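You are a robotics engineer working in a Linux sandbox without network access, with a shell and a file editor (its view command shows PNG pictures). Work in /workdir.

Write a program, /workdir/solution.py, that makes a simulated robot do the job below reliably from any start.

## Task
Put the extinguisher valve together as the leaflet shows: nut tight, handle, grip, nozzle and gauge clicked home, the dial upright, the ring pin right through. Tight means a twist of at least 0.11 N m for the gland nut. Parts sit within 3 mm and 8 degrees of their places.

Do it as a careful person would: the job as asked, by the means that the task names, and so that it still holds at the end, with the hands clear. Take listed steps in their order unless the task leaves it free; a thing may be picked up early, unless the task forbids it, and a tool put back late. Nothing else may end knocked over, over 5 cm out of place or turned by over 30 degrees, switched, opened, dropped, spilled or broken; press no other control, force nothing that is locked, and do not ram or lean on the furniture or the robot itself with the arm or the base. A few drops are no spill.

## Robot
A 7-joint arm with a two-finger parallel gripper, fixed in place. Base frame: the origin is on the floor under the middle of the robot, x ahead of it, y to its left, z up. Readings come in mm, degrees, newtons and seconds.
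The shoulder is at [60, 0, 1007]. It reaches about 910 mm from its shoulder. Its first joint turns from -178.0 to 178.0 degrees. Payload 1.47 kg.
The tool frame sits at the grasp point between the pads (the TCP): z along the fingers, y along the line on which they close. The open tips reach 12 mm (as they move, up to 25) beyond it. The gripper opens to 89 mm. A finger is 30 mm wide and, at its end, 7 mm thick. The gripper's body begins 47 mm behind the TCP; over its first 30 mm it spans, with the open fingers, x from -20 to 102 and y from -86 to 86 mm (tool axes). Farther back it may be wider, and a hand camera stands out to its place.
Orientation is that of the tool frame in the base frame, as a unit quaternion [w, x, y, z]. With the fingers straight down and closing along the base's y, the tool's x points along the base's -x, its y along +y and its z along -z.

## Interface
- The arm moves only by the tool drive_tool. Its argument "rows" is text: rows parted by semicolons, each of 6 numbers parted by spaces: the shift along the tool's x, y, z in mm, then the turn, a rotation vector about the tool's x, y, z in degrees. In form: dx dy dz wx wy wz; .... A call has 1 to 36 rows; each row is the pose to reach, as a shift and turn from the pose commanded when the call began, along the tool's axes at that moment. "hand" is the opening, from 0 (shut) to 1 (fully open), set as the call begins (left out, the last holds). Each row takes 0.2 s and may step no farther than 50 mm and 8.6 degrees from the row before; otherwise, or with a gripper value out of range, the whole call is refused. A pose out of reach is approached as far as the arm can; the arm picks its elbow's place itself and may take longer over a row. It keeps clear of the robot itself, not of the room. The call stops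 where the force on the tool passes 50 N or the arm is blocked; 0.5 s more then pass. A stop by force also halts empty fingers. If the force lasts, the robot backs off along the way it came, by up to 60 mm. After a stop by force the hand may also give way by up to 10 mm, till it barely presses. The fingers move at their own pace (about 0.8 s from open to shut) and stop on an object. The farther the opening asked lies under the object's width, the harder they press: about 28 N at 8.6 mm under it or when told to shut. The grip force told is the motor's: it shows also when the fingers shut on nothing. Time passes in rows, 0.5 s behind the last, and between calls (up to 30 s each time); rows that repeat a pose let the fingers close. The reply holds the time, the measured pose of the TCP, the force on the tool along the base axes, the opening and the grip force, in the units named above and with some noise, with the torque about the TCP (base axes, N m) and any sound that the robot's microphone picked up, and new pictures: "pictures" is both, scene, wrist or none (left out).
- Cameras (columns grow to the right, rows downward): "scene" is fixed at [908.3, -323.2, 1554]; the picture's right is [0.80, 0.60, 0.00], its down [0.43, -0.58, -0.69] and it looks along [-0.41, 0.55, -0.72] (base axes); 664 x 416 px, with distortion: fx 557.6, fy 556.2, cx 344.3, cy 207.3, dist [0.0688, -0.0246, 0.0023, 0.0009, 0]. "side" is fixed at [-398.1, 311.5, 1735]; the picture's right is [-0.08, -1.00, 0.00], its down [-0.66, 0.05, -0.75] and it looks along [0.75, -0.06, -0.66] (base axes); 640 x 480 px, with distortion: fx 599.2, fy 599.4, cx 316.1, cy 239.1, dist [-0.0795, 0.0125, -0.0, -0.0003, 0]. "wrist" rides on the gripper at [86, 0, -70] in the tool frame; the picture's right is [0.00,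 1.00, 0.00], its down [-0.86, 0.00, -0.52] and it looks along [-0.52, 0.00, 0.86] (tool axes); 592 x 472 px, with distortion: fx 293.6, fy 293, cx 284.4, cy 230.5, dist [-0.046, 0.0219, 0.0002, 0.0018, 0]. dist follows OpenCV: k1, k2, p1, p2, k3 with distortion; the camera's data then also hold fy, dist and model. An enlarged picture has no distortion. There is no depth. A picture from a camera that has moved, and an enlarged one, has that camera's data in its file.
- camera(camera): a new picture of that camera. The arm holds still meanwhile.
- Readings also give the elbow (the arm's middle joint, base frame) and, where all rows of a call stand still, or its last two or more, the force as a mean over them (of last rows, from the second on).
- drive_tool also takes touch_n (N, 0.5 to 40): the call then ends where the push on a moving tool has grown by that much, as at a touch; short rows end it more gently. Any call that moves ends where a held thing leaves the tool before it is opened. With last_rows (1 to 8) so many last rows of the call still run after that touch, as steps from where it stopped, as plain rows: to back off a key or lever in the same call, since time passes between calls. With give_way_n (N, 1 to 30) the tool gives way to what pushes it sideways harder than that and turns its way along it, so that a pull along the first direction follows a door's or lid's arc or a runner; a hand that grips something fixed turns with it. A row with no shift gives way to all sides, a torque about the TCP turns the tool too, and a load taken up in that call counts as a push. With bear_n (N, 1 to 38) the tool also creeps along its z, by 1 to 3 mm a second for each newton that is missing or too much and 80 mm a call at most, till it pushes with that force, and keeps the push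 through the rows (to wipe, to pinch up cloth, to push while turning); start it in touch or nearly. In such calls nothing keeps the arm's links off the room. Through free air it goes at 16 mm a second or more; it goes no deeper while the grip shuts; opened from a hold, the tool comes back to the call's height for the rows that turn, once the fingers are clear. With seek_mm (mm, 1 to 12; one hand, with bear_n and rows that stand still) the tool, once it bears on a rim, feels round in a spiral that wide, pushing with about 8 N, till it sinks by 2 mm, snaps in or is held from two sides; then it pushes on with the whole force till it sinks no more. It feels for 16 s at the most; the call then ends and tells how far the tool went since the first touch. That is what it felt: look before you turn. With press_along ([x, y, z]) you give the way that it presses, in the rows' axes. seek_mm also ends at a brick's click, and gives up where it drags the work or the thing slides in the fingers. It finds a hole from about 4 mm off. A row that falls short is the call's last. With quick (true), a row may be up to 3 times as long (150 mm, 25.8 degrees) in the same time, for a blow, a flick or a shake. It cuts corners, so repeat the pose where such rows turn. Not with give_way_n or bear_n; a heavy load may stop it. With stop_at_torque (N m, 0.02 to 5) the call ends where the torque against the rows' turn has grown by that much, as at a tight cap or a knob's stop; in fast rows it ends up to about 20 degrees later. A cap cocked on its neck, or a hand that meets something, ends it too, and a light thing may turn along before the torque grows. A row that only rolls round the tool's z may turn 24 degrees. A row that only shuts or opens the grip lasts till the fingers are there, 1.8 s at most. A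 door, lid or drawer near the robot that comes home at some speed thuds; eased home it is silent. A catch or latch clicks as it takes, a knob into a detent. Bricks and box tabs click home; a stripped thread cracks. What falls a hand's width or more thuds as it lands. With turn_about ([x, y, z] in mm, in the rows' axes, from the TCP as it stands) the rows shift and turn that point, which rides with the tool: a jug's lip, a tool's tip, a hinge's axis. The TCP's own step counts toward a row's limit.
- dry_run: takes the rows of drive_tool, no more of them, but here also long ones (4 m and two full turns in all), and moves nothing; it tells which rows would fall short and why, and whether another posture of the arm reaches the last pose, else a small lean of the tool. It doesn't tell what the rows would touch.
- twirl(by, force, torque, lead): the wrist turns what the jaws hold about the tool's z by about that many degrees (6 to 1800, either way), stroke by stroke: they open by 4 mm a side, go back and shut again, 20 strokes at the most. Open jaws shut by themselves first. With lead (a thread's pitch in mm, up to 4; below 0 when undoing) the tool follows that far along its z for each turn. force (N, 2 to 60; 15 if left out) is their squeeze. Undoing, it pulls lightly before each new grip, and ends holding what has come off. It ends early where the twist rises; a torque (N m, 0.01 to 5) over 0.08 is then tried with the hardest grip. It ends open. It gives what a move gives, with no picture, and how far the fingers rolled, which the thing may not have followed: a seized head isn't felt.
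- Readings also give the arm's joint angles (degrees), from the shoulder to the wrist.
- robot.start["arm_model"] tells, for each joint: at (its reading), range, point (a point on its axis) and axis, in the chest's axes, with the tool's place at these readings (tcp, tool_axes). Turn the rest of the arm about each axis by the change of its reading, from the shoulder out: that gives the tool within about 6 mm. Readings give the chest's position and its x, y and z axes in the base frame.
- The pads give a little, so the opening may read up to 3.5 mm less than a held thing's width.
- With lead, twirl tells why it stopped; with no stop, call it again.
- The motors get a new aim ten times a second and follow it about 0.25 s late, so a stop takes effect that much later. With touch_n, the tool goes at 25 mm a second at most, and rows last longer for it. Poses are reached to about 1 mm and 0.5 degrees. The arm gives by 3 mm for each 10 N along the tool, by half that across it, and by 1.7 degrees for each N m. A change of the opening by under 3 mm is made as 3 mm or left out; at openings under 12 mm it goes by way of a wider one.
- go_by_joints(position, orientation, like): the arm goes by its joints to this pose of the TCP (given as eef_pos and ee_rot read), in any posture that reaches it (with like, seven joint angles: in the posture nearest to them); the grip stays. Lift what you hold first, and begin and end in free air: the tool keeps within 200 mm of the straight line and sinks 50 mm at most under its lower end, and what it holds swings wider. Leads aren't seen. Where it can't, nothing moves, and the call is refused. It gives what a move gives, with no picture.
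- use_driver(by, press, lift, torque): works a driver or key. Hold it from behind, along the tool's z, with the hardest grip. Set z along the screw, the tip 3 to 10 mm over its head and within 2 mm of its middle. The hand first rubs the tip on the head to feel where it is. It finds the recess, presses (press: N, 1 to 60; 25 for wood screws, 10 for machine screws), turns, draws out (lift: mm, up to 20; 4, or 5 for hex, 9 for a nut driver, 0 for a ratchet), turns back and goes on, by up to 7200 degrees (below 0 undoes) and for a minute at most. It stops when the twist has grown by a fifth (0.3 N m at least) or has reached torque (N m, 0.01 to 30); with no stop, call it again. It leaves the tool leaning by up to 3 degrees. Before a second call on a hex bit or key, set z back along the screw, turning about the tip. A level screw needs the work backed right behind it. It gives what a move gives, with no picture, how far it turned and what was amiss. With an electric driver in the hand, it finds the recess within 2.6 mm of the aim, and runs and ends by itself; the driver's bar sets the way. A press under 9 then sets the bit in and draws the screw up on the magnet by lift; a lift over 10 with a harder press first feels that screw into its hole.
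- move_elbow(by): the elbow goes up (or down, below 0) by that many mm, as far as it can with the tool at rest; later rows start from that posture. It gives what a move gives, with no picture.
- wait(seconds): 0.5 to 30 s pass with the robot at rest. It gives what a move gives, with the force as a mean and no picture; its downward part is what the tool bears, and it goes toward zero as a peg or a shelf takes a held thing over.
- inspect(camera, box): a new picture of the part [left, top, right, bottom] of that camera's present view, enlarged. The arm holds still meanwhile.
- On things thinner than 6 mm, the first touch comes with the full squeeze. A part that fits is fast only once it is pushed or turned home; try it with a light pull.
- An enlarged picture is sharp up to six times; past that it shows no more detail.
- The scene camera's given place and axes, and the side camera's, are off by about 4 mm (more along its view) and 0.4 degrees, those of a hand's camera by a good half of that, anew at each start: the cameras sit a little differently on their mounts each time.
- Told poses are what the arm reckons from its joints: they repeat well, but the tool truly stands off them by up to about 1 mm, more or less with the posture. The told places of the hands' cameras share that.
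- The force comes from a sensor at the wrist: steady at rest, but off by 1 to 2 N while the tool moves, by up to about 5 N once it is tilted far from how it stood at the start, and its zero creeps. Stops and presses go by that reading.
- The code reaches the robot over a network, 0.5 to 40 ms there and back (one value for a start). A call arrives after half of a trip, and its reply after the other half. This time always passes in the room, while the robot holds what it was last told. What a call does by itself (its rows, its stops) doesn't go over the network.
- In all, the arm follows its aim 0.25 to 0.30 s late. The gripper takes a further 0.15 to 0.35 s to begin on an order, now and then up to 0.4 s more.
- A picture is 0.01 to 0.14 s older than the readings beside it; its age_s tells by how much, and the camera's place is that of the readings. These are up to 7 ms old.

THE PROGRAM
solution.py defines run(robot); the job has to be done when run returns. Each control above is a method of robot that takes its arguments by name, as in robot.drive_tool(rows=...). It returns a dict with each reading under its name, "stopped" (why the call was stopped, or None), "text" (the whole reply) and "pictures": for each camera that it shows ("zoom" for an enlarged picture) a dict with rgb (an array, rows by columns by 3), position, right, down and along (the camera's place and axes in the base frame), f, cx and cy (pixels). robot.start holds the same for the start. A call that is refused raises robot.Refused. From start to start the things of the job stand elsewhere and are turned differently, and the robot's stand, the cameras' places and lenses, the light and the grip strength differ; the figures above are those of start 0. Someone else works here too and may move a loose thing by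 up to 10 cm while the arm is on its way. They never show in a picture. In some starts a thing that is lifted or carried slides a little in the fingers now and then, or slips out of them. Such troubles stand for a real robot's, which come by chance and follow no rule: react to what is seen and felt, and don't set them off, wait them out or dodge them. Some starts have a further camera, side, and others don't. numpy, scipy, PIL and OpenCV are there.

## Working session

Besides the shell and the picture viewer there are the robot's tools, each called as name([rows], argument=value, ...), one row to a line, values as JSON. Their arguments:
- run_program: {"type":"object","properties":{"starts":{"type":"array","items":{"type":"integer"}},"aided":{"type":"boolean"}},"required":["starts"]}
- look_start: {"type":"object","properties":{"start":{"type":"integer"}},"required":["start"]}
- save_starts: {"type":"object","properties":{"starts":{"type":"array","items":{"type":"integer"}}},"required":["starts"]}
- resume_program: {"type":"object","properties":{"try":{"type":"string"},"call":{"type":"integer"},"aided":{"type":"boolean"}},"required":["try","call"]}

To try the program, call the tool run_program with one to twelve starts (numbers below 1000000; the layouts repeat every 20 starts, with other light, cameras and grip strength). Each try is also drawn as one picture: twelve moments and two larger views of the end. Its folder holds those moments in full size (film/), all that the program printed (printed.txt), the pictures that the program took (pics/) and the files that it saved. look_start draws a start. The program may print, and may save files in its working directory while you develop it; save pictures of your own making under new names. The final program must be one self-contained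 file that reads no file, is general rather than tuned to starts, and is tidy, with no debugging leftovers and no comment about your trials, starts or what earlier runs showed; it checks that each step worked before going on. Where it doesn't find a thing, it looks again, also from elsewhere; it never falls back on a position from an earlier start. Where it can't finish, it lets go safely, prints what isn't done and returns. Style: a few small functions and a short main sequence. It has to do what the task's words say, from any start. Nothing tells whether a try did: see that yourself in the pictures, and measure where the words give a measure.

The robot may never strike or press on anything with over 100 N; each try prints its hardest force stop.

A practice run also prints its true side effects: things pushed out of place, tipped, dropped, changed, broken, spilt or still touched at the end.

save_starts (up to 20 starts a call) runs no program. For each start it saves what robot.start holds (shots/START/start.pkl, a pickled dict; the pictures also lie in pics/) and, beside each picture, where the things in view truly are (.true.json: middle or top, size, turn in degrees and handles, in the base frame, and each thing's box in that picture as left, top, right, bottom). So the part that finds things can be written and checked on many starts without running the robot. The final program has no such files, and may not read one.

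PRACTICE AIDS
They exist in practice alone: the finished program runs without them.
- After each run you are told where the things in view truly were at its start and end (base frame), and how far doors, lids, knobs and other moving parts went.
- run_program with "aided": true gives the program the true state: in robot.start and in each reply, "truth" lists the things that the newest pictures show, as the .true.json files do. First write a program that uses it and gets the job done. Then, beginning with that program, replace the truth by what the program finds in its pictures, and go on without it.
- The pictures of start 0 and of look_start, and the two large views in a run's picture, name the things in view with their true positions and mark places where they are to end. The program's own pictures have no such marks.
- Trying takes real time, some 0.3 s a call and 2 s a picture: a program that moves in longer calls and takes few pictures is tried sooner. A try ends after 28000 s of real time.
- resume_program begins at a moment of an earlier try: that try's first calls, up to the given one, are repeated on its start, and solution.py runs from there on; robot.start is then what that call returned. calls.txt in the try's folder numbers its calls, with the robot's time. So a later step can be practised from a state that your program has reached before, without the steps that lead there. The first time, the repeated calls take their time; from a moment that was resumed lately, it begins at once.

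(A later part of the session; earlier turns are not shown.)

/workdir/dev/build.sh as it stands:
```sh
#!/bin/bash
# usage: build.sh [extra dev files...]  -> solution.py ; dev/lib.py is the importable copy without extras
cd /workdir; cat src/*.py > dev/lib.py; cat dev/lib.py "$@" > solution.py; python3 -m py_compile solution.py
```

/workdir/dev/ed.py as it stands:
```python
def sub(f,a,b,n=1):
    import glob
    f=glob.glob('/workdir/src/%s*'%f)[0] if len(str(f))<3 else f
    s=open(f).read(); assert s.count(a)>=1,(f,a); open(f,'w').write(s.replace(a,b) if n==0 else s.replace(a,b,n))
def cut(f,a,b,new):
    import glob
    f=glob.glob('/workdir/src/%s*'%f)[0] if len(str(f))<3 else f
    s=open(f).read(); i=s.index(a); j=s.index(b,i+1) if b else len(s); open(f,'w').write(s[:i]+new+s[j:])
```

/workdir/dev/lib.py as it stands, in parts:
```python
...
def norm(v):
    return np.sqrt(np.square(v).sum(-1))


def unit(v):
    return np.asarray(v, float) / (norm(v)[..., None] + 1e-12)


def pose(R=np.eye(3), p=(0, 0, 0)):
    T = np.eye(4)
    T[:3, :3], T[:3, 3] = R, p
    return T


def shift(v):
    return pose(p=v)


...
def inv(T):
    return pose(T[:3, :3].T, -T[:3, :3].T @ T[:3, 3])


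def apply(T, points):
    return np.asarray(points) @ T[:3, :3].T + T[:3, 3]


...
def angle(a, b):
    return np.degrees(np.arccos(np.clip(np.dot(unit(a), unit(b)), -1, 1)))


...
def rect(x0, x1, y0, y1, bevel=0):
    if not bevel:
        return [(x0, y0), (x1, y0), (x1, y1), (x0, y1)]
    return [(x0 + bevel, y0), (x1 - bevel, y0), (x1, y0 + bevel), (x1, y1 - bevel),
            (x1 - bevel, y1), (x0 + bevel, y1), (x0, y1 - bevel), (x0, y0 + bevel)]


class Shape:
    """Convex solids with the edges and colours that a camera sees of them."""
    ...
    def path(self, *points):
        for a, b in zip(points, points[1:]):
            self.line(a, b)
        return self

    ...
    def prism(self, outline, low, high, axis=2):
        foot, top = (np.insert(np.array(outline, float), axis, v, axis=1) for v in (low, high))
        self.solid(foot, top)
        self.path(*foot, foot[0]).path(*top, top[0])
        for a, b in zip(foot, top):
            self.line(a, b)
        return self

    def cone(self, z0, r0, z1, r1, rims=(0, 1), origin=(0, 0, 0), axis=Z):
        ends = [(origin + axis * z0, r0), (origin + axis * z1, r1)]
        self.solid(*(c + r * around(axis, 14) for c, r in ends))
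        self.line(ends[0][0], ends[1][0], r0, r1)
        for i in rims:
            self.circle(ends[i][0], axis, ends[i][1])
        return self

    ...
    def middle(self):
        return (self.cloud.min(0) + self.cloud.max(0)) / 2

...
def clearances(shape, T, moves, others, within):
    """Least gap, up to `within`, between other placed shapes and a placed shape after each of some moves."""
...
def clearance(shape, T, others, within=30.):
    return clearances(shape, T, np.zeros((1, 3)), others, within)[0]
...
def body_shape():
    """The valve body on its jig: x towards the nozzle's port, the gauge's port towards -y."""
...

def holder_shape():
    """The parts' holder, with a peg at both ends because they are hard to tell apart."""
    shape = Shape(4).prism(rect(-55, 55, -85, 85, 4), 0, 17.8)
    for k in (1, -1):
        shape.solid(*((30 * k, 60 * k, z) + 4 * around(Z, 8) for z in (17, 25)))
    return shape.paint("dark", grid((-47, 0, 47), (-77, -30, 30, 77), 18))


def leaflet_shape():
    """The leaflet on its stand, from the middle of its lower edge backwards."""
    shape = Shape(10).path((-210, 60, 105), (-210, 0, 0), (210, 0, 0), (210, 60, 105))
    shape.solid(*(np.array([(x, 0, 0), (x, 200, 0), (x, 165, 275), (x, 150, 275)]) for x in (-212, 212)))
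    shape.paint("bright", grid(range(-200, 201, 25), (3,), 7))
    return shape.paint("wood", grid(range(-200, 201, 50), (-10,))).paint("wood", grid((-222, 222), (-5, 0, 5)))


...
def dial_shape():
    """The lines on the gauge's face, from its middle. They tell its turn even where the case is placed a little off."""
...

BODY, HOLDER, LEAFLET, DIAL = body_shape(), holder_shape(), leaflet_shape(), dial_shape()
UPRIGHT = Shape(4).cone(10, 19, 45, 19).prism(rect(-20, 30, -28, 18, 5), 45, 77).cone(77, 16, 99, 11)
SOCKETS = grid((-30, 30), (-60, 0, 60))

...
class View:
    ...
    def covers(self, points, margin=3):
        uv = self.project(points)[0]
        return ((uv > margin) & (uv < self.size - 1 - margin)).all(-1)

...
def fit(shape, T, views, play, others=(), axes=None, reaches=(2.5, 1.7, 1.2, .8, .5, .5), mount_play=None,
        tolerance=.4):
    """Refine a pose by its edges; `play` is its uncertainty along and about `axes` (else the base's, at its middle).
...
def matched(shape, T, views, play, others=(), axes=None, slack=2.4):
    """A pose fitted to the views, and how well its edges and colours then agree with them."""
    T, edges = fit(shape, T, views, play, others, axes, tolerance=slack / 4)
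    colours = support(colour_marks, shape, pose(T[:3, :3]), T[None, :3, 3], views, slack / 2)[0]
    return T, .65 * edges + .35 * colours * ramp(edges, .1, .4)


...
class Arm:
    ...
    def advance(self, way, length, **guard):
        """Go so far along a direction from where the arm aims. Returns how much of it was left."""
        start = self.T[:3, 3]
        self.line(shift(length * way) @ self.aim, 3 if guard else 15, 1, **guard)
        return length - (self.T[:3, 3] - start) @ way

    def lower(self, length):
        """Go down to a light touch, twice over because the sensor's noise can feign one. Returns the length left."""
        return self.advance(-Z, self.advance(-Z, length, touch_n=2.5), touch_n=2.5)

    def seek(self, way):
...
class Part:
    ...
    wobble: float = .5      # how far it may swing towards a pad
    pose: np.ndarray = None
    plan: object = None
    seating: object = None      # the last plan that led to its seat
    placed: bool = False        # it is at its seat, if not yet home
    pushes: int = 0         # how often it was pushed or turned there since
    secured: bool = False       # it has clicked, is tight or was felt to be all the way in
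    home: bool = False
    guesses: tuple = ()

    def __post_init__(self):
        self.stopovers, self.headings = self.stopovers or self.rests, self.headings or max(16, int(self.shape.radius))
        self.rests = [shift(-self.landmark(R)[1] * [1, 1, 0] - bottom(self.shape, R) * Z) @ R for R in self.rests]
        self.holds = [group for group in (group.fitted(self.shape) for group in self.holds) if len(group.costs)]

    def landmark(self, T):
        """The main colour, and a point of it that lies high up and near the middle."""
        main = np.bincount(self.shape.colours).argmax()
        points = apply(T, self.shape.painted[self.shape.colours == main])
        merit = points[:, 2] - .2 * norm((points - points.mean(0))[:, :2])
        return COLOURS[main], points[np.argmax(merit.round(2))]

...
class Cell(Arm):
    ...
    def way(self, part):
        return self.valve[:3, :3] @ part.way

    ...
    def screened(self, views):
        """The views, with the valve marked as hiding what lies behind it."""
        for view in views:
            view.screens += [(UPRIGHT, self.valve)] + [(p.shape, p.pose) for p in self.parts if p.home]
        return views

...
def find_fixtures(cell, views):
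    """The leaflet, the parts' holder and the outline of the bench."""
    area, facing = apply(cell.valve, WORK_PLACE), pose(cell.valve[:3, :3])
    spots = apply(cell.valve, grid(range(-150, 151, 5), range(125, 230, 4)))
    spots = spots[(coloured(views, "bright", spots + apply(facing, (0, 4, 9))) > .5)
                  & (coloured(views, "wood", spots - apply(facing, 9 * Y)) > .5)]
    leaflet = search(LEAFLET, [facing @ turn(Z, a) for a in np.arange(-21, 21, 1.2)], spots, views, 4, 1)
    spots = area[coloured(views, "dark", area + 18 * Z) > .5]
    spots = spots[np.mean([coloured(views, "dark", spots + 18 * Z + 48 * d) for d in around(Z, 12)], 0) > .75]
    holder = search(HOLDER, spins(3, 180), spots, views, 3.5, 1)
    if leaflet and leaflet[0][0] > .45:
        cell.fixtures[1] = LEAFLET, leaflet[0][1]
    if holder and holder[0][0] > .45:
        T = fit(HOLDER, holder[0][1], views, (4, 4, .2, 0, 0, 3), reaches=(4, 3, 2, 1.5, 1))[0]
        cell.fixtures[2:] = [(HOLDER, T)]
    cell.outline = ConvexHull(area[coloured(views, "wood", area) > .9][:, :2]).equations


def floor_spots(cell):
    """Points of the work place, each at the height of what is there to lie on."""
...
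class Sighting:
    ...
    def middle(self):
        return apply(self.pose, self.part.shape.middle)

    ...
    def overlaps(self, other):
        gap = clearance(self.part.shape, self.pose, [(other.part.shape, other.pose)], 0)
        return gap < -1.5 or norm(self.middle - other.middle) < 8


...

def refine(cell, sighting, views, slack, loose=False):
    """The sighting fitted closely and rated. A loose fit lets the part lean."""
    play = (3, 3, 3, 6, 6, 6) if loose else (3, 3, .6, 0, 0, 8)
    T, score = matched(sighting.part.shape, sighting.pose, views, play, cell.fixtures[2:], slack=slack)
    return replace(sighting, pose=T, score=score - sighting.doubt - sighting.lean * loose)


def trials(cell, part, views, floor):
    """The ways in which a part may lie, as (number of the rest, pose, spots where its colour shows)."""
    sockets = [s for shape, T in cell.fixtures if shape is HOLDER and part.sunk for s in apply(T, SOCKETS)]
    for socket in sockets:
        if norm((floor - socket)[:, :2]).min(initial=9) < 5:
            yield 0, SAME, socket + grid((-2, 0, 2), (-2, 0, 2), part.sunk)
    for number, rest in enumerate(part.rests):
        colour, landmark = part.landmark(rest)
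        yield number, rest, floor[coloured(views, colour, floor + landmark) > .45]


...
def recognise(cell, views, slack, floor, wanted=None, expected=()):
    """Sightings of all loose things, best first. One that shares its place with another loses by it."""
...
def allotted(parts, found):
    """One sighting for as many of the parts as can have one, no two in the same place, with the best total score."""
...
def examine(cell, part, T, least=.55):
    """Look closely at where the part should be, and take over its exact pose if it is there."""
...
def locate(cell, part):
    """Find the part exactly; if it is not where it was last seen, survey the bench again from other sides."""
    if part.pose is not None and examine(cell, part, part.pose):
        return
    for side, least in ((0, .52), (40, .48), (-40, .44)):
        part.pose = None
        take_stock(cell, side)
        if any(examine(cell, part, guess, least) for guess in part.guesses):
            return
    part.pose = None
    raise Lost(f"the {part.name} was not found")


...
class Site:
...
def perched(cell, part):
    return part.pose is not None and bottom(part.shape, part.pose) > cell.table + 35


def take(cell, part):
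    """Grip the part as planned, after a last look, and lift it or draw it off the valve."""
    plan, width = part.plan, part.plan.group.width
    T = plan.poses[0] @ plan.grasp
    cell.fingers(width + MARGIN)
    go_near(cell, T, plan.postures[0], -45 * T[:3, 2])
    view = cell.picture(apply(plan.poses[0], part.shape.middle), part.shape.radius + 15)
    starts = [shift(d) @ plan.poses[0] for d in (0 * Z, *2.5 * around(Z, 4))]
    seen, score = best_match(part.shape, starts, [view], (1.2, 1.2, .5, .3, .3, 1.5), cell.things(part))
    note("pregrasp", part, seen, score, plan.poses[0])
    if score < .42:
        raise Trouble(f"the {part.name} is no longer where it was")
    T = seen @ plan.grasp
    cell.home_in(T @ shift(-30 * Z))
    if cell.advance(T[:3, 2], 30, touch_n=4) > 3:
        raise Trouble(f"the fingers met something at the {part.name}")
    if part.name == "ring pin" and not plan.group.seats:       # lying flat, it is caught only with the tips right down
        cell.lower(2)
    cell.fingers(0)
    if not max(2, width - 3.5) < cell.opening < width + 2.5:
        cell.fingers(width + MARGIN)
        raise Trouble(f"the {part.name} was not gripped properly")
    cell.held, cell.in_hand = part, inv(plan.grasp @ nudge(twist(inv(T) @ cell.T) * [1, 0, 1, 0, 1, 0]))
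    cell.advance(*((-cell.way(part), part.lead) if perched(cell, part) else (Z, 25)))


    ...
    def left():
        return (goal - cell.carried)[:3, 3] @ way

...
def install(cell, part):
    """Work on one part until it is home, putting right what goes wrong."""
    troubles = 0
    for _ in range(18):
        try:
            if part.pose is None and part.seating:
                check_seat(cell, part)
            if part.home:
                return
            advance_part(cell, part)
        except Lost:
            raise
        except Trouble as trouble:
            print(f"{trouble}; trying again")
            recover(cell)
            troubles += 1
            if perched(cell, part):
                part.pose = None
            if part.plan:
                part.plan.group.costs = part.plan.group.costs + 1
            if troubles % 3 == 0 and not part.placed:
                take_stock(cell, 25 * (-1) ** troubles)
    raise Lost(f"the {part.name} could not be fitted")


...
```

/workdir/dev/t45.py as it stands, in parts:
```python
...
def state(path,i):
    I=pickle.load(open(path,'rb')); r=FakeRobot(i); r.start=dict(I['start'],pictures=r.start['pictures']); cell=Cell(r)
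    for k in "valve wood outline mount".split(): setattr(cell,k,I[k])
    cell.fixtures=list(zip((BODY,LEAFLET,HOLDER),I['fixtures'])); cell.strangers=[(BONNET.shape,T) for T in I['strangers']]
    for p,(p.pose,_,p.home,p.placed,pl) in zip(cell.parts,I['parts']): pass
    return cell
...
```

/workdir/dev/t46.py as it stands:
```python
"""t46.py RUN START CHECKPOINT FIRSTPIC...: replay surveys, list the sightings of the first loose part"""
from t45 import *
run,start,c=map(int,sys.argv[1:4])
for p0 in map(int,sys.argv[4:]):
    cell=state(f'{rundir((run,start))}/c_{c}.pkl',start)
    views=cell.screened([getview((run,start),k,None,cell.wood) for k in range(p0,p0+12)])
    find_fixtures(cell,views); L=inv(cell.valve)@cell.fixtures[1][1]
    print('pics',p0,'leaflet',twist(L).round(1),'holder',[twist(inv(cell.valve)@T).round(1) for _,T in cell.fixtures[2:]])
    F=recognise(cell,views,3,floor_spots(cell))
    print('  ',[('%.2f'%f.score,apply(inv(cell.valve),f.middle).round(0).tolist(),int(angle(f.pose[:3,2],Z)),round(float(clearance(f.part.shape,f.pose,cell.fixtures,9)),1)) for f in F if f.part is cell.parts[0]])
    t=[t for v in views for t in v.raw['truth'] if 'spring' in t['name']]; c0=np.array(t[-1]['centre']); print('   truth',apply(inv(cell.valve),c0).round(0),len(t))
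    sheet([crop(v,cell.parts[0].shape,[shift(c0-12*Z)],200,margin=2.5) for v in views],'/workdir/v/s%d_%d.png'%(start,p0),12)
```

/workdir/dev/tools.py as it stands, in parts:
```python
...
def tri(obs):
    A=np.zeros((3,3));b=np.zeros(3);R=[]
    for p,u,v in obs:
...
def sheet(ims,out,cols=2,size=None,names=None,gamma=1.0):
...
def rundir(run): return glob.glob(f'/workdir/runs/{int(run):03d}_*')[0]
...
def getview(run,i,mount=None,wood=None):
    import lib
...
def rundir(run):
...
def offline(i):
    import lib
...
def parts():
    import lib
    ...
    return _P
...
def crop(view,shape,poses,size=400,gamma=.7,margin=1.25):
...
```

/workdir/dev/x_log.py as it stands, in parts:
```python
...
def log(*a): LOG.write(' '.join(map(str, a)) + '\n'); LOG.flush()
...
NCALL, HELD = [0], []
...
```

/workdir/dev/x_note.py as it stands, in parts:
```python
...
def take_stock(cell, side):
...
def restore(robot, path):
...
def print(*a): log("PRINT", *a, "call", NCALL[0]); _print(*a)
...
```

```bash
cd /workdir; cat > /tmp/e.py <<'EOF'
from ed import *
sub(2,'Shape(10).path((-210, 60, 105), (-210, 0, 0), (210, 0, 0), (210, 60, 105))','Shape(8).path((-210, 57, 105), (-210, 0, 4), (210, 0, 4), (210, 57, 105))')
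sub(2,'''BODY, HOLDER, LEAFLET, DIAL = body_shape(), holder_shape(), leaflet_shape(), dial_shape()
UPRIGHT = Shape(4).cone(10, 19, 45, 19).prism(rect(-20, 30, -28, 18, 5), 45, 77).cone(77, 16, 99, 11)
''','''BODY, BRASS, HOLDER, LEAFLET, DIAL = body_shape(), brass_shape(), holder_shape(), leaflet_shape(), dial_shape()
''')
sub(2,'''def holder_shape():''','''def brass_shape():
    """The valve body alone, a little oversize."""
    shape = Shape(4).cone(33, 17, 45, 17).prism(rect(-21, 21, -19, 19, 3), 44, 78).cone(78, 21, 100, 12)
    return shape.cone(17, 10.5, 31, 10.5, (), 60 * Z, X).cone(17, 10.5, 29, 10.5, (), 60 * Z, -Y)


def holder_shape():''')
sub(6,'(UPRIGHT, self.valve)','(BRASS, self.valve)')
sub(7,'''        cell.fixtures[1] = LEAFLET, leaflet[0][1]
''','''        T = fit(LEAFLET, leaflet[0][1], views, (10, 4, .2, 0, 0, 2), axes=leaflet[0][1], reaches=(14, 9, 6, 4, 2))[0]
        cell.fixtures[1] = LEAFLET, T
''')
sub(4,'''        """Go down to a light touch, twice over because the sensor's noise can feign one. Returns the length left."""
        return self.advance(-Z, self.advance(-Z, length, touch_n=2.5), touch_n=2.5)
''','''        """Go down to a light touch, and on while that gains ground: noise can feign one. Returns the length left."""
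        for attempt in range(6):
            before, length = length, self.advance(-Z, length, touch_n=2.5)
            if length < .5 or attempt and before - length < 1.5:
                break
        return length
''')
EOF
dev/py /tmp/e.py; bash dev/build.sh dev/x_log.py dev/x_note.py; (dev/py dev/t46.py 52 137 78 28 > /tmp/o1 2>&1 &) ; dev/py dev/t46.py 52 123 64 10 24 42; cat /tmp/o1; grep -n "picture\|PRINT\|PLAN\|CHECK" runs/052_start137/log.txt | sed -n 22,70p | cut -c1-150
```

```text
pics 10 leaflet [ 37.8 171.7   0.   -0.   -0.    6.1] holder [array([168.4, -31. ,  -0.1,  -0. ,  -0. , 179.3])]
   [('0.61', [92.0, 4.0, 7.0], 89, 8.6)]
   truth [490.  -9.  17.] 14
pics 24 leaflet [ 38.1 172.1  -0.1  -0.   -0.    6.2] holder [array([168.9, -31. ,  -0.2,  -0. ,  -0. , 179.3])]
   [('0.66', [93.0, 4.0, 6.0], 90, 9.0), ('0.41', [358.0, 130.0, 7.0], 90, 9.0)]
   truth [490.  -9.  17.] 14
pics 42 leaflet [ 37.9 172.1   0.   -0.    0.    6.2] holder [array([168.7, -30.7,  -0.1,  -0. ,  -0. , 179.3])]
   [('0.65', [93.0, 4.0, 7.0], 90, 9.0), ('0.46', [-6.0, -33.0, 17.0], 90, 0.1)]
   truth [490.  51.  17.] 18
pics 28 leaflet [ 13.4 178.4  -0.   -0.   -0.    5.7] holder [array([191.6,  18.3,  -0.2,  -0. ,  -0. , 161.8])]
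   [('0.65', [25.0, -13.0, 21.0], 0, 0.1)]
   truth [491.  -9.  17.] 14
50:    50 [picture 21]
51:CHECKPOINT spring 50
55:    54 [picture 22]
59:    58 [picture 23]
60:PLAN spring rest 0 SEAT 0.4 w 14 tilts [0, 0] at [  77. -109.   11.] call 58
65:    63 [picture 24]
74:PRINT the spring slipped out of the fingers; trying again call 70
78:    74 [picture 25]
81:    76 [picture 26]
83:    78 [picture 27]
85:CHECKPOINT spring 78
88:    81 [picture 28]
90:    83 [picture 29]
92:    85 [picture 30]
94:    87 [picture 31]
96:    89 [picture 32]
98:    91 [picture 33]
101:    94 [picture 34]
103:    96 [picture 35]
105:    98 [picture 36]
107:    100 [picture 37]
109:    102 [picture 38]
111:    104 [picture 39]
114:    107 [picture 40]
118:    111 [picture 41]
120:PRINT the fingers cannot get at the spring; trying again call 111
122:CHECKPOINT spring 112
126:    116 [picture 42]
130:    120 [picture 43]
132:PRINT the fingers cannot get at the spring; trying again call 120
145:    132 [picture 44]
147:    134 [picture 45]
149:    136 [picture 46]
151:    138 [picture 47]
153:    140 [picture 48]
155:    142 [picture 49]
157:    144 [picture 50]
159:    146 [picture 51]
161:    148 [picture 52]
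163:    150 [picture 53]
165:    152 [picture 54]
167:    154 [picture 55]
168:CHECKPOINT spring 154
171:    157 [picture 56]
175:    161 [picture 57]
177:PRINT the fingers cannot get at the spring; trying again call 161
179:CHECKPOINT spring 162
183:    166 [picture 58]
187:    170 [picture 59]
```

```bash
cd /workdir; cat > dev/t50.py <<'EOF'
"""t50.py N..: survey regression on the stored surveys"""
from t45 import *
for i in map(int,sys.argv[1:]):
    cell,views,truth=offline(i); find_fixtures(cell,views)
    T=truth if isinstance(truth,dict) else {t['name']:t for t in truth}
    get=lambda n:[np.array(t['centre']) for k,t in T.items() if n in k and not k.startswith('tap')]
    L=cell.fixtures[1][1]; o='%2d leaflet %s |'%(i,[apply(inv(L),c).round(0)[:2].tolist() for c in get('leaflet')])
    F=recognise(cell,views,3,floor_spots(cell)); C=allotted(cell.parts,F)
    for p in cell.parts:
        c=get(p.name.split()[-1]); f=[f for f in C if f.part is p]
        if not c: o+=' ?'; continue
        wrong=[g for g in F if g.part is p and norm(g.middle-c[0])>15]
        o+=' %s %s'%(p.name.split()[-1][:3],'NONE' if not f else '%.2f'%f[0].score+('' if norm(f[0].middle-c[0])<12 else ' WRONG'))+('(%.2f)'%wrong[0].score if wrong else '')
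    print(o,flush=True)
EOF
(dev/py dev/t50.py 0 1 2 3 4 5 6 7 8 9 > /tmp/o1 2>&1 &) ; dev/py dev/t50.py 10 11 12 13 14 15 16 17 18 19; sleep 8; cat /tmp/o1
```

```text
10 leaflet [[1.0, 97.0]] | spr 0.80(0.43) ste 0.91 nut 0.93(0.43) han 0.83 gri 0.87 pin 0.90 gau 0.83 noz 0.69
11 leaflet [[0.0, 97.0]] | spr 0.84 ste 0.83 nut 0.94(0.44) han 0.81 gri 0.82 pin 0.90 gau 0.85 noz 0.82
12 leaflet [[-2.0, 97.0]] | spr 0.70 ste 0.81 nut 0.94(0.46) han 0.85 gri 0.82 pin 0.91 gau 0.88 noz 0.86
13 leaflet [[-2.0, 96.0]] | spr 0.71(0.58) ste 0.79(0.46) nut 0.93(0.40) han 0.76 gri 0.81 pin 0.81 gau 0.70 noz 0.80
14 leaflet [[0.0, 97.0]] | spr 0.83(0.60) ste 0.85 nut 0.94(0.43) han 0.85 gri 0.80 pin 0.90 gau 0.91 noz 0.85(0.45)
15 leaflet [[-2.0, 96.0]] | spr 0.87 ste 0.85 nut 0.91(0.45) han 0.87 gri 0.82 pin 0.90 gau 0.86 noz 0.93(0.41)
16 leaflet [[-1.0, 95.0]] | spr 0.81 ste 0.81 nut 0.95(0.42) han 0.83 gri 0.88 pin 0.91 gau 0.83 noz 0.71(0.50)
17 leaflet [[0.0, 96.0]] | spr 0.81 ste 0.77 nut 0.89(0.44) han 0.83 gri 0.81 pin 0.90 gau 0.78 noz 0.76
18 leaflet [[0.0, 96.0]] | spr 0.77 ste 0.78 nut 0.88(0.44) han 0.82 gri 0.83 pin 0.92 gau 0.80 noz 0.88
19 leaflet [[-0.0, 96.0]] | spr 0.81(0.42) ste 0.77 nut 0.90 han 0.77 gri 0.80 pin 0.91 gau 0.88 noz 0.89
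 0 leaflet [[0.0, 97.0]] | spr 0.86(0.63) ste 0.85 nut 0.90(0.46) han 0.85 gri 0.81 pin 0.86 gau 0.88 noz 0.91
 1 leaflet [[-0.0, 97.0]] | spr 0.72(0.51) ste 0.76 nut 0.85(0.44) han 0.75 gri 0.75 pin 0.87 gau 0.71 noz 0.81
 2 leaflet [[0.0, 99.0]] | spr 0.85 ste 0.84 nut 0.91(0.45) han 0.80 gri 0.82 pin 0.90 gau 0.87 noz 0.81
 3 leaflet [[-0.0, 96.0]] | spr 0.63 ste 0.79 nut 0.90(0.46) han 0.87 gri 0.78 pin 0.88 gau 0.86 noz 0.75(0.51)
 4 leaflet [[0.0, 96.0]] | spr 0.74 ste 0.80 nut 0.89(0.43) han 0.78 gri 0.80 pin 0.72(0.43) gau 0.81 noz 0.82
 5 leaflet [[-0.0, 95.0]] | spr 0.79 ste 0.81(0.42) nut 0.93(0.46) han 0.82 gri 0.86 pin 0.91 gau 0.86 noz 0.82
 6 leaflet [[0.0, 96.0]] | spr 0.81(0.46) ste 0.84 nut 0.91(0.45) han 0.88 gri 0.87 pin 0.89 gau 0.88 noz 0.86(0.45)
 7 leaflet [[-1.0, 97.0]] | spr 0.71 ste 0.85 nut 0.95(0.41) han 0.87 gri 0.82 pin 0.89 gau 0.83 noz 0.85
 8 leaflet [[2.0, 96.0]] | spr 0.74 ste 0.77 nut 0.88(0.43) han 0.72 gri 0.80 pin 0.84 gau 0.84 noz 0.78(0.47)
 9 leaflet [[-0.0, 98.0]] | spr 0.82 ste 0.83 nut 0.92(0.46) han 0.88 gri 0.76 pin 0.90 gau 0.89 noz 0.83(0.47)
```

```bash
cd /workdir; cat > dev/t51.py <<'EOF'
"""t51.py N..: show the false springs of the stored surveys"""
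from t45 import *
ims=[]
for i in map(int,sys.argv[1:]):
    cell,views,truth=offline(i); find_fixtures(cell,views)
    T=truth if isinstance(truth,dict) else {t['name']:t for t in truth}
    c=[np.array(t['centre']) for k,t in T.items() if 'spring' in k][0]
    F=recognise(cell,views,3,floor_spots(cell)); p=cell.parts[0]
    for g in [g for g in F if g.part is p and norm(g.middle-c)>15][:1]:
        print(i,'%.2f'%g.score,apply(inv(cell.valve),g.middle).round(),int(angle(g.pose[:3,2],Z)),[(h.part.name,round(h.score,2)) for h in F if h is not g and h.overlaps(g)])
        vs=[v for v in views if v.covers(g.middle[None],20)[0]][:5]; vs+=vs[:1]*(5-len(vs))
        ims+=[crop(v,p.shape,[g.pose],200,margin=2.5) for v in vs]
sheet(ims,'/workdir/v/a.png',5)
EOF
dev/py dev/t51.py 0 13 14 1
```

```text
0 0.63 [274. 193.  11.] 0 []
13 0.58 [294.  37.  12.] 0 [('gauge', np.float64(0.7))]
14 0.60 [274. 167.  12.] 0 []
1 0.51 [217. 103.  12.] 0 [('gauge', np.float64(0.71))]
```

View /workdir/v/a.png

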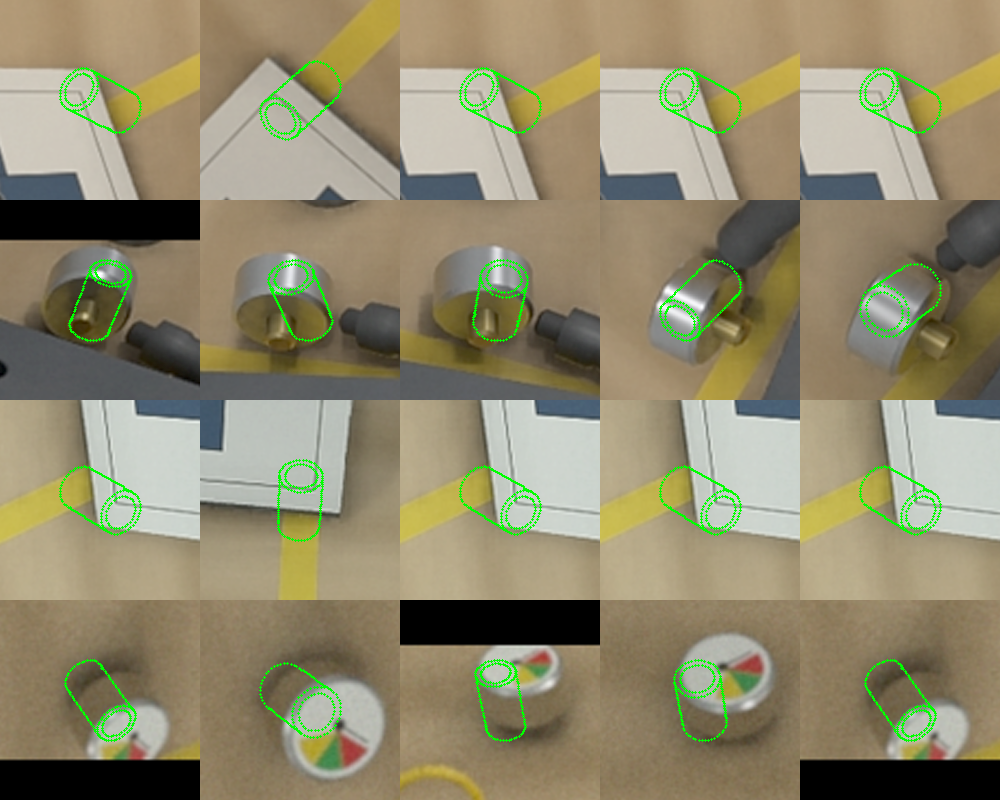

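```bash
cd /workdir; cat > /tmp/e.py <<'EOF'
from ed import *
cut(7,'def refine(cell, sighting','def trials(','''def refine(cell, sighting, views, slack, loose=False):
    """The sighting fitted closely and rated. A loose fit lets the part lean.

    Bright metal is easily fancied in the leaflet's white border, so it counts for less there.
    """
    part, play = sighting.part, (3, 3, 3, 6, 6, 6) if loose else (3, 3, .6, 0, 0, 8)
    T, score = matched(part.shape, sighting.pose, views, play, cell.fixtures[2:], slack=slack)
    fancied = part.landmark(T)[0] == "bright" and clearance(part.shape, T, cell.fixtures[1:2], 12) < 12
    return replace(sighting, pose=T, score=score - sighting.doubt - sighting.lean * loose - .15 * fancied)


''')
sub(7,'''        if any(examine(cell, part, guess, least) for guess in part.guesses):
            return
''','''        guesses = sorted(part.guesses, key=lambda T: part.vain is not None and norm((T - part.vain)[:3, 3]) < 30)
        if any(examine(cell, part, guess, least) for guess in guesses):
            return
''')
sub(5,'''    guesses: tuple = ()
''','''    guesses: tuple = ()
    vain: np.ndarray = None     # where it was last tried for in vain; other guesses come before that one
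''')
sub(9,'''                take_stock(cell, 25 * (-1) ** troubles)
''','''                part.vain, part.pose = part.pose, None
''')
EOF
dev/py /tmp/e.py; bash dev/build.sh dev/x_log.py dev/x_note.py
cat > dev/t52.py <<'EOF'
"""t52.py: replay the close-ups that took false springs"""
from t45 import *
for run,start,c,s0,pairs in ((52,123,64,10,(22,54,56)),(52,137,78,28,(40,42,56))):
    cell=state(f'{rundir((run,start))}/c_{c}.pkl',start); p=cell.parts[0]
    find_fixtures(cell,cell.screened([getview((run,start),k,None,cell.wood) for k in range(s0,s0+12)]))
    for k in pairs:
        views=cell.screened([getview((run,start),j,None,cell.wood) for j in (k,k+1)])
        m=tri([(dict(f=v.f,cx=v.centre[0],cy=v.centre[1],right=v.T[:3,0],down=v.T[:3,1],along=v.T[:3,2],position=v.eye),*(v.size/2)) for v in views])[0]
        floor=floor_spots(cell); floor=floor[norm((floor-m)[:,:2])<p.shape.radius+20]
        F=recognise(cell,views,2.4,floor,p,[shift(m-12*Z)])
        print(start,k,apply(inv(cell.valve),m).round(),[('%.2f'%f.score,apply(inv(cell.valve),f.middle).round().tolist()) for f in F if f.part is p])
EOF
(dev/py dev/t50.py 0 14 3 > /tmp/o1 2>&1 &) ; dev/py dev/t52.py; sleep 25; cat /tmp/o1; cat dev/x_drop2.py
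```

```text
123 22 [-169.  158.   11.] []
123 54 [-99. 160.  10.] [('0.43', [-99.0, 160.0, 10.0])]
123 56 [-123.  135.    6.] []
137 40 [-183.  162.    5.] []
137 42 [-184.  164.    6.] []
137 56 [-184.  162.    7.] []
 0 leaflet [[0.0, 97.0]] | spr 0.86(0.48) ste 0.85 nut 0.90(0.46) han 0.85 gri 0.81 pin 0.86 gau 0.88 noz 0.91
_cellcall, DROPPED, COUNT, RNG = Cell.call, set(), [0, 0], []
def _dropping(self, control, **k):
    r = _cellcall(self, control, **k)
    part = self.held
    if not part: COUNT[0] = 0; return r
    if not RNG: RNG.append(np.random.default_rng(int(abs(self.valve[0, 3]) * 100) + 7))
    if COUNT[0] == 0: COUNT[1] = RNG[0].integers(2, 8)
    COUNT[0] += control != "inspect"
    if part.name not in DROPPED and COUNT[0] >= COUNT[1] and part.plan.seating:
        DROPPED.add(part.name); at = apply(inv(self.valve), apply(self.carried, part.shape.middle)).round()
        rows = ";".join(["0 0 0 0 0 0"] * 5)
        Arm.call(self, "drive_tool", rows=rows, hand=min(1, (self.opening + 8) / 89))
        Arm.call(self, "drive_tool", rows=rows)
        t = truth_of(part); log("DROPPED", part.name, "from", at, "to", apply(inv(self.valve), t["centre"]).round(), t.get("tilt"), "call", NCALL[0])
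        return _cellcall(self, "drive_tool", rows=rows, hand=0)
    return r
Cell.call = _dropping
```

```bash
cd /workdir; cat /tmp/o1; cat dev/e19.py; echo ----; cat dev/e18.py; echo; sed -n 76,82p runs/052_start137/calls.txt | cut -c1-120
```

```text
 0 leaflet [[0.0, 97.0]] | spr 0.86(0.48) ste 0.85 nut 0.90(0.46) han 0.85 gri 0.81 pin 0.86 gau 0.88 noz 0.91
14 leaflet [[0.0, 97.0]] | spr 0.83(0.45) ste 0.85 nut 0.94(0.43) han 0.85 gri 0.80 pin 0.90 gau 0.91 noz 0.85(0.45)
def run(robot):
    import traceback
    cell = restore(robot, "/workdir/runs/038_start64/c_338.pkl")
    G = cell.parts[6]; home = G.seating.poses[1]; grasp = G.seating.grasp
    def roll():
        views = seat_views(cell, G)
        T, s = matched(G.shape, home, views, (2, 2, 2, 3, 3, 3), cell.things(G))
        r = [twist(inv(home) @ read_dial(G, T, [v])).round(1) for v in views]; log("ROLL", s, r)
        return read_dial(G, T, views)
    try:
        for by in (10, -12):
            T = roll()
            H = home @ turn(Z, twist(inv(home) @ T)[5])
            cell.fingers(39)
            go_near(cell, H @ grasp, G.seating.postures[1], -30 * (H @ grasp)[:3, 2])
            cell.home_in(H @ grasp @ shift(-30 * Z))
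            cell.advance((H @ grasp)[:3, 2], 30, touch_n=4)
            cell.fingers(0)
            t0, A = np.array(cell.reading["torque"]), cell.aim
            for k in np.linspace(0, by, 6)[1:]:
                cell.line(home @ turn(Z, k) @ inv(home) @ A, rest=2)
                log("turn", k, "torque", (np.array(cell.reading["torque"]) - t0) @ home[:3, :3], truth_of(G)["foot_top_z"])
            cell.line(cell.T, opening=39); cell.advance(cell.T[:3, 2], -40)
        roll()
    except Exception: log("CRASH", traceback.format_exc()[-900:])
----
def run(robot):
    import traceback, glob
    first = pickle.load(open("/workdir/shots/133/start.pkl", "rb")); now = robot.start
    robot.start = dict(first, **{k: v for k, v in now.items() if k != "pictures"})
    cell = Cell(robot)
    I = pickle.load(open(glob.glob('/workdir/runs/01[56]_start13/s_all.pkl')[0], 'rb'))
    V = cell.valve = I['valve'] if isinstance(I, dict) else I[1]; log("valve", V[:3, 3])
    cell.fixtures = [(BODY, V), (LEAFLET, V @ shift(150 * Y))]
    for p in cell.parts[:-1]: p.pose, p.home = V @ shift(p.settles * p.way) @ p.seat, True
    try:
        recover(cell); log("RECOVERED")
        log("valve measured", measure_valve(cell, V), cell.valve[:3, 3])
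        install(cell, cell.parts[-1])
    except Exception: log("CRASH", traceback.format_exc()[-900:])
    log("END calls", NCALL[0], "home", "".join("01"[int(p.home)] for p in cell.parts))

76 121.7 s inspect
77 126.3 s go_by_joints
78 126.4 s inspect
79 129.0 s go_by_joints
80 130.6 s go_by_joints
81 130.6 s inspect
82 132.9 s go_by_joints
```

```bash
cd /workdir; cat > dev/e20.py <<'EOF'
def run(robot):
    import traceback
    cell = restore(robot, "/workdir/runs/052_start137/c_78.pkl")
    try:
        install(cell, cell.parts[0])
    except Exception: log("CRASH", traceback.format_exc()[-900:])
    log("END calls", NCALL[0], "home", "".join("01"[int(p.home)] for p in cell.parts))
EOF
bash dev/build.sh dev/x_log.py dev/x_note.py dev/e20.py; echo ok
```

```text
ok
```

resume_program(try="052_start137", call=78, aided=true)

```text
start 137: the program ran to its end; ended at 528 s after 214 calls; force stops 0; side effects: none; picture: runs/053_start137/film.png
truly, at the start (base frame, mm): valve spring middle [453.0, 82.0, 762.0], turned 151.0 degrees; valve stem middle [409.0, 130.0, 772.0], turned -122.0 degrees; ring pin middle [665.0, 147.0, 791.0], turned -63.0 degrees; gland nut middle [371.0, 185.0, 758.0], turned -8.0 degrees; carrying handle middle [403.0, 378.0, 769.0], turned 99.0 degrees; squeeze grip middle [293.0, 293.0, 758.0], turned -170.0 degrees; pressure gauge middle [684.0, 20.0, 762.0], turned -137.0 degrees; nozzle middle [627.0, 11.0, 759.0], turned -88.0 degrees
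truly, at the end (base frame, mm): valve spring middle [476.0, 213.0, 826.0], turned -58.0 degrees; valve stem middle [409.0, 130.0, 772.0], turned -122.0 degrees; ring pin middle [665.0, 147.0, 791.0], turned -63.0 degrees; gland nut middle [371.0, 185.0, 758.0], turned -8.0 degrees; carrying handle middle [403.0, 378.0, 769.0], turned 99.0 degrees; squeeze grip middle [293.0, 293.0, 758.0], turned -170.0 degrees; pressure gauge middle [684.0, 20.0, 762.0], turned -137.0 degrees; nozzle middle [627.0, 11.0, 759.0], turned -88.0 degrees; valve parts holder middle [624.0, 91.0, 762.0], turned -63.0 degrees; leaflet middle [671.0, 404.0, 883.0], turned -39.0 degrees; tap bonnet middle [716.0, -55.0, 759.0], turned 135.0 degrees; tap bonnet middle [765.0, -6.0, 759.0], turned 135.0 degrees; tap bonnet middle [815.0, 44.0, 759.0], turned 135.0 degrees; tap plunger middle [769.0, -94.0, 773.0], turned 135.0 degrees; tap plunger middle [811.0, -52.0, 773.0], turned 135.0 degrees
the hand was held up on its way; trying again
the way to a hold is out of reach; trying again
the spring is no longer where it was; trying again
```

```bash
cd /workdir; grep -v "picture\|\[go_by\]" runs/053_start137/log.txt | cut -c1-200 | head -80
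```

```text
  final spring p0 0.28 moved [0.1 0.1 0. ] turn [-0.1 -0.2  0. ] err [ 23.8 -13.8 -52.3] tilt 0/0
  perched spring p2 0.50 moved [-9.1 11.5 15.6] turn [-67.6 -61.6  -4.1] err [ 32.9 -25.2 -98.4] tilt 0/91
CHECKPOINT spring 84
    112 [drive] t=198.1 r=118 [ 68.2 -28.  108.9] w 88.9 F [-1.  -0.3 -1.1] | [ 24. -14.  24.] 0/173.0   
    114 [drive] t=199.9 r=120 [ 68.2 -28.2 134.2] w 88.9 F [-0.8 -0.3 -1.2] | [ 24. -14.  24.] 0/173.0   
    116 [drive] t=202.6 r=121 [ 97.9 -65.6  83.5] w 88.9 F [-1.7 -0.  -1.8] | [ 24. -14.  24.] 0/173.0   
    118 [drive] t=204.6 r=124 [ 97.8 -66.3 123.9] w 88.9 F [-1.9 -0.4 -2.3] | [ 24. -14.  24.] 0/173.0   
    170 [drive] t=306.4 r=226 [-47.2 -52.1  97.4] w 88.9 F [-0.   0.   1.8] | [ 24. -14.  24.] 0/173.0   
    172 [drive] t=308.8 r=228 [-46.8 -51.9 190.5] w 88.9 F [ 0.  -0.1  1.5] | [ 24. -14.  24.] 0/173.0   
    174 [drive] t=315.8 r=231 [ 31.  -58.2 118.3] w 88.9 F [-0.9 -0.2  0.1] | [ 24. -14.  24.] 0/173.0   
PLAN spring rest 0 SEAT 4.2 w 14 tilts [30, 30] at [ 24. -13.  21.] call 175
    176 [drive] t=321.7 r=239 [ 31.2 -58.2 118.5] w 22.6 F [-0.9 -0.1 -0. ] | [ 24. -14.  24.] 0/173.0   
    177 [drive] t=322.6 r=239 [ 31.6 -57.6 131.3] w 22.6 F [-0.6 -0.1 -0.4] | [ 24. -14.  24.] 0/173.0   
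    179 [drive] t=327.3 r=241 [ 59.2 -33.8  82.5] w 22.6 F [-1.4  0.1 -1.3] | [ 24. -14.  24.] 0/173.0   
  pregrasp spring p43 0.94 moved [ 0.1 -0.8 -0.2] turn [-0.  0.  0.] err [-0.5  0.5  2.4] tilt 0/0
    181 [drive] t=328.6 r=243 [ 52.8 -31.3  69.3] w 22.6 F [-1.2 -0.2 -1.2] | [ 24. -14.  24.] 0/173.0   
    182 [drive] t=329.6 r=243 [ 53.  -31.2  69.5] w 22.6 F [-1.2 -0.2 -1.2] | [ 24. -14.  24.] 0/173.0   
    183 [drive] t=332.4 r=244 [ 40.2 -23.6  43.4] w 22.6 F [-1.6 -0.1 -1.2] | [ 24. -14.  24.] 0/173.0   
    184 [drive] t=333.8 r=245 [ 40.  -23.6  43.4] w 14.8 F [-1.4 -0.2 -1.2] | [ 24. -14.  24.] 0/173.0   
    185 [drive] t=334.9 r=247 [ 43.4 -27.7  63.3] w 14.8 F [  4.   -4.  -11.2] | [ 32. -22.  43.] 49/-180.0 tool [-1.5  0.4 24.5]   
    186 [drive] t=336.2 r=248 [ 40.4 -24.7 144.3] w 14.0 F [-1.2 -0.2 -1.1] | [ 30. -19. 124.] 63/-169.0 tool [-0.1 -0.2 23.8]   
PRINT the hand was held up on its way; trying again call 186
    188 [drive] t=342.8 r=254 [ 295.6 -130.9   55.5] w 14.0 F [-0.2 -0.1 -0.1] | [ 285. -136.   35.] 62/-108.0 tool [ 0.2 -1.1 24. ]   
  inhand spring p44 0.68 moved [ 0.1  0.1 -0.2] turn [ 0.  -0.1 -0. ] err [4.8 4.1 1.4] tilt 62/0
    190 [drive] t=344.0 r=256 [ 295.5 -131.    53.5] w 14.0 F [-0.4  0.1 -0.2] | [ 286. -137.   33.] 62/-108.0 tool [ 0.5 -0.1 23.8]   
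    191 [drive] t=346.4 r=257 [ 295.8 -130.7   32.1] w 14.0 F [-0.5  0.1 -0.4] | [ 286. -137.   12.] 62/-108.0 tool [-0.  -0.  23.6]   
    192 [drive] t=347.4 r=258 [ 296.  -130.5   32. ] w 14.0 F [-0.4 -0.   1.8] | [ 286. -136.   12.] 62/-108.0 tool [ 0.5 -0.2 23.2]   
    193 [drive] t=348.7 r=259 [ 296.  -130.6   32. ] w 22.6 F [-0.4 -0.1 -0.1] | [ 282. -137.    7.] 90/-105.0   
    194 [drive] t=350.1 r=259 [ 313.7 -120.2   67.1] w 22.6 F [-0.4 -0.  -0.4] | [ 282. -137.    7.] 90/-105.0   
    195 [drive] t=351.5 r=260 [ 313.6 -120.2   67. ] w 22.6 F [-0.4 -0.1 -0.4] | [ 282. -137.    7.] 90/-105.0   
CHECKPOINT spring 195
    196 [drive] t=352.9 r=261 [ 313.6 -120.5  135.2] w 22.6 F [-0.6 -0.  -0.2] | [ 282. -137.    7.] 90/-105.0   
    199 [drive] t=357.7 r=263 [ 249.6 -129.3  113.9] w 22.6 F [-0.1 -0.2  0.5] | [ 282. -137.    7.] 90/-105.0   
    200 [drive] t=359.3 r=264 [ 249.1 -129.7  113.6] w 88.9 F [-0.1 -0.2  0.5] | [ 282. -137.    7.] 90/-105.0   
    202 [drive] t=360.4 r=265 [ 248.9 -130.   119.3] w 88.9 F [-0.1 -0.3  0.2] | [ 282. -137.    7.] 90/-105.0   
    204 [drive] t=366.6 r=268 [ 275.1 -172.1  113.2] w 88.9 F [-0.4 -0.3 -0.2] | [ 282. -137.    7.] 90/-105.0   
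PLAN spring rest 0 SEAT 10.0 w 14 tilts [38, 52] at [ 281. -138.    7.] call 205
    206 [drive] t=372.9 r=275 [ 275.3 -172.   113.1] w 22.2 F [-0.5 -0.3 -0.1] | [ 282. -137.    7.] 90/-105.0   
PRINT the way to a hold is out of reach; trying again call 206
    207 [drive] t=374.2 r=275 [ 275.3 -172.   113.1] w 22.2 F [-0.4 -0.2 -0.1] | [ 282. -137.    7.] 90/-105.0   
CHECKPOINT spring 207
    208 [drive] t=375.3 r=276 [ 275.2 -172.3  132.4] w 22.2 F [-0.5 -0.2 -0.2] | [ 282. -137.    7.] 90/-105.0   
    210 [drive] t=382.4 r=279 [ 250.6 -127.6  109. ] w 22.2 F [-0.1 -0.1  0.3] | [ 282. -137.    7.] 90/-105.0   
    211 [drive] t=384.0 r=280 [ 250.6 -127.6  109. ] w 88.5 F [-0.2 -0.2  0.3] | [ 282. -137.    7.] 90/-105.0   
    213 [drive] t=385.0 r=281 [ 250.6 -127.7  119.4] w 88.5 F [-0.3 -0.3  0.3] | [ 282. -137.    7.] 90/-105.0   
    215 [drive] t=391.2 r=284 [ 277.  -170.8  108.7] w 88.5 F [-0.4 -0.4 -0. ] | [ 282. -137.    7.] 90/-105.0   
PLAN spring rest 0 SEAT 10.7 w 14 tilts [45, 45] at [ 282. -138.    7.] call 216
    217 [drive] t=397.2 r=291 [ 277.  -171.   108.8] w 22.6 F [-0.5 -0.2 -0. ] | [ 282. -137.    7.] 90/-105.0   
    218 [drive] t=398.0 r=291 [ 277.5 -170.5  131.7] w 22.6 F [-0.1 -0.3  0.2] | [ 282. -137.    7.] 90/-105.0   
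    222 [drive] t=406.7 r=295 [ 237.9 -161.4   62.4] w 22.6 F [ 0.1 -0.4  0.8] | [ 310. -148.    7.] 90/-113.0   
  pregrasp spring p49 0.05 moved [-0.1 -0.1 -0. ] turn [0. 0. 0.] err [ 45.1 -15.4   0.1] tilt 90/90
PRINT the spring is no longer where it was; trying again call 223
    224 [drive] t=408.3 r=296 [ 237.9 -161.6   62.4] w 22.6 F [ 0.  -0.3  0.8] | [ 372. -169.    7.] 90/-121.0   
    225 [drive] t=409.6 r=297 [ 237.5 -161.7  132.9] w 22.6 F [-0.1 -0.4  0.6] | [ 372. -169.    7.] 90/-121.0   
    228 [drive] t=415.6 r=300 [-36.9   4.9 223.2] w 88.9 F [ 0.7 -0.1  1.5] | [ 372. -169.    7.] 90/-121.0   
  final spring p50 0.28 moved [ 0.6 -1.1  0. ] turn [-0.4  0.3  0. ] err [ 371.1 -168.1  -69.3] tilt 90/0
  perched spring p52 0.48 moved [-9.  11.5 15.4] turn [67.3 61.4 -4.1] err [ 380.8 -180.6 -115.2] tilt 90/91
CHECKPOINT spring 233
    262 [drive] t=482.5 r=360 [ 290.4 -145.8   87.1] w 88.9 F [ 1.2 -0.4  2.4] | [ 372. -169.    7.] 90/-121.0   
    264 [drive] t=483.9 r=362 [ 290.2 -145.3  170.3] w 88.9 F [ 1.5 -0.4  2.8] | [ 372. -169.    7.] 90/-121.0   
    267 [drive] t=488.0 r=364 [ 352.  -203.1  113.5] w 88.9 F [ 0.2 -0.1  0.2] | [ 372. -169.    7.] 90/-121.0   
PLAN spring rest 0 SEAT 8.9 w 14 tilts [52, 38] at [ 371. -171.    7.] call 268
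    269 [drive] t=492.5 r=368 [ 351.9 -202.5  112.8] w 23.0 F [-0.1 -0.4  0.1] | [ 372. -169.    7.] 90/-121.0   
    270 [drive] t=493.5 r=369 [ 352.1 -202.7  132.4] w 23.0 F [-0.2 -0.4 -0.2] | [ 372. -169.    7.] 90/-121.0   
    274 [drive] t=502.2 r=373 [ 318.7 -185.7   56.6] w 23.0 F [ 0.4 -0.4  1.6] | [ 372. -169.    7.] 90/-121.0   
  pregrasp spring p67 0.86 moved [0.  0.2 0. ] turn [-0.  0. -0.] err [0.7 1.5 0.1] tilt 90/90
    276 [drive] t=503.7 r=375 [ 330.5 -181.8   47.3] w 23.0 F [ 0.5 -0.2  1.3] | [ 372. -169.    7.] 90/-121.0   
    277 [drive] t=504.6 r=375 [ 330.6 -181.9   47.5] w 23.0 F [ 0.4 -0.4  1.6] | [ 372. -169.    7.] 90/-121.0   
    278 [drive] t=507.4 r=376 [ 353.2 -175.6   29.7] w 23.0 F [ 0.5 -0.5  1.4] | [ 372. -169.    7.] 90/-121.0   
    279 [drive] t=508.8 r=378 [ 353.2 -175.6   29.6] w 13.7 F [ 0.4 -0.5  1.4] | [ 372. -169.    7.] 90/-120.0   
    280 [drive] t=510.0 r=379 [ 353.1 -175.7   54.4] w 13.7 F [ 0.3 -0.4  1.3] | [ 372. -171.   31.] 90/-120.0 tool [-6.7  0.3 29.8]   
    281 [drive] t=511.2 r=380 [ 352.2 -175.3  134.2] w 13.7 F [ 0.6 -0.4  1.4] | [ 371. -170.  111.] 90/-120.0 tool [-6.4 -0.  30. ]   
    284 [drive] t=517.2 r=387 [  6.1  22.2 141. ] w 13.7 F [ 0.7 -0.3  0.9] | [ -0.   0. 122.] 1/-60.0 tool [-5.8 -0.5 29.2]   
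  inhand spring p68 0.79 moved [ 0.1  0.3 -1.8] turn [-0.  -0.7  0. ] err [-0.5  0.2  0.9] tilt 1/0
  host  p68 0.00 moved [ 0.2 -0.   0.2] turn [-0. -0. -0.]
    286 [drive] t=518.4 r=389 [  6.   22.4 142.9] w 13.7 F [ 0.5 -0.2  0.9] | [ -0.   0. 123.] 1/-60.0 tool [-5.2 -0.3 30.1]   
    287 [drive] t=520.8 r=391 [  6.   22.4 120.1] w 13.7 F [ 0.6 -0.3  1.1] | [ -0.   0. 101.] 1/-60.0 tool [-5.7 -0.3 29.5]   
  left -6.7  call 287
    288 [drive] t=522.1 r=392 [  6.1  22.3 120.1] w 22.6 F [ 0.6 -0.2  1. ] | [ 1.  0. 76.] 0/-58.0   
    289 [drive] t=523.5 r=393 [ 13.   46.  150.3] w 22.6 F [ 0.6 -0.3  0.9] | [ 1.  0. 76.] 0/-58.0   
```

```bash
cd /workdir; cat > /tmp/e.py <<'EOF'
from ed import *
sub(9,'''def take(cell, part):''','''def way_off(cell, part):
    """The direction and length of the first move with a part: off its seat, out from under the valve, or just up."""
    if perched(cell, part):
        return -cell.way(part), part.lead
    valve = cell.fixtures[:1] + [(p.shape, p.pose) for p in cell.parts if p.home]
    if clearances(part.shape, part.pose, np.outer(range(8, 80, 6), Z), valve, 2).min() < 1:
        return unit(unit((apply(part.pose, part.shape.middle) - cell.valve[:3, 3]) * [1, 1, 0]) + .2 * Z), 35
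    return Z, 25


def take(cell, part):''')
sub(9,'''    cell.advance(*((-cell.way(part), part.lead) if perched(cell, part) else (Z, 25)))
''','''    cell.advance(*way_off(cell, part))
''')
EOF
dev/py /tmp/e.py; bash dev/build.sh dev/x_log.py dev/x_note.py; timeout 500 dev/py dev/mock.py 3 13 | tail -5; bash dev/build.sh dev/x_log.py dev/x_note.py dev/x_drop2.py
```

```text
3 11111111 317 calls 48s
13 11111111 309 calls 51s
```

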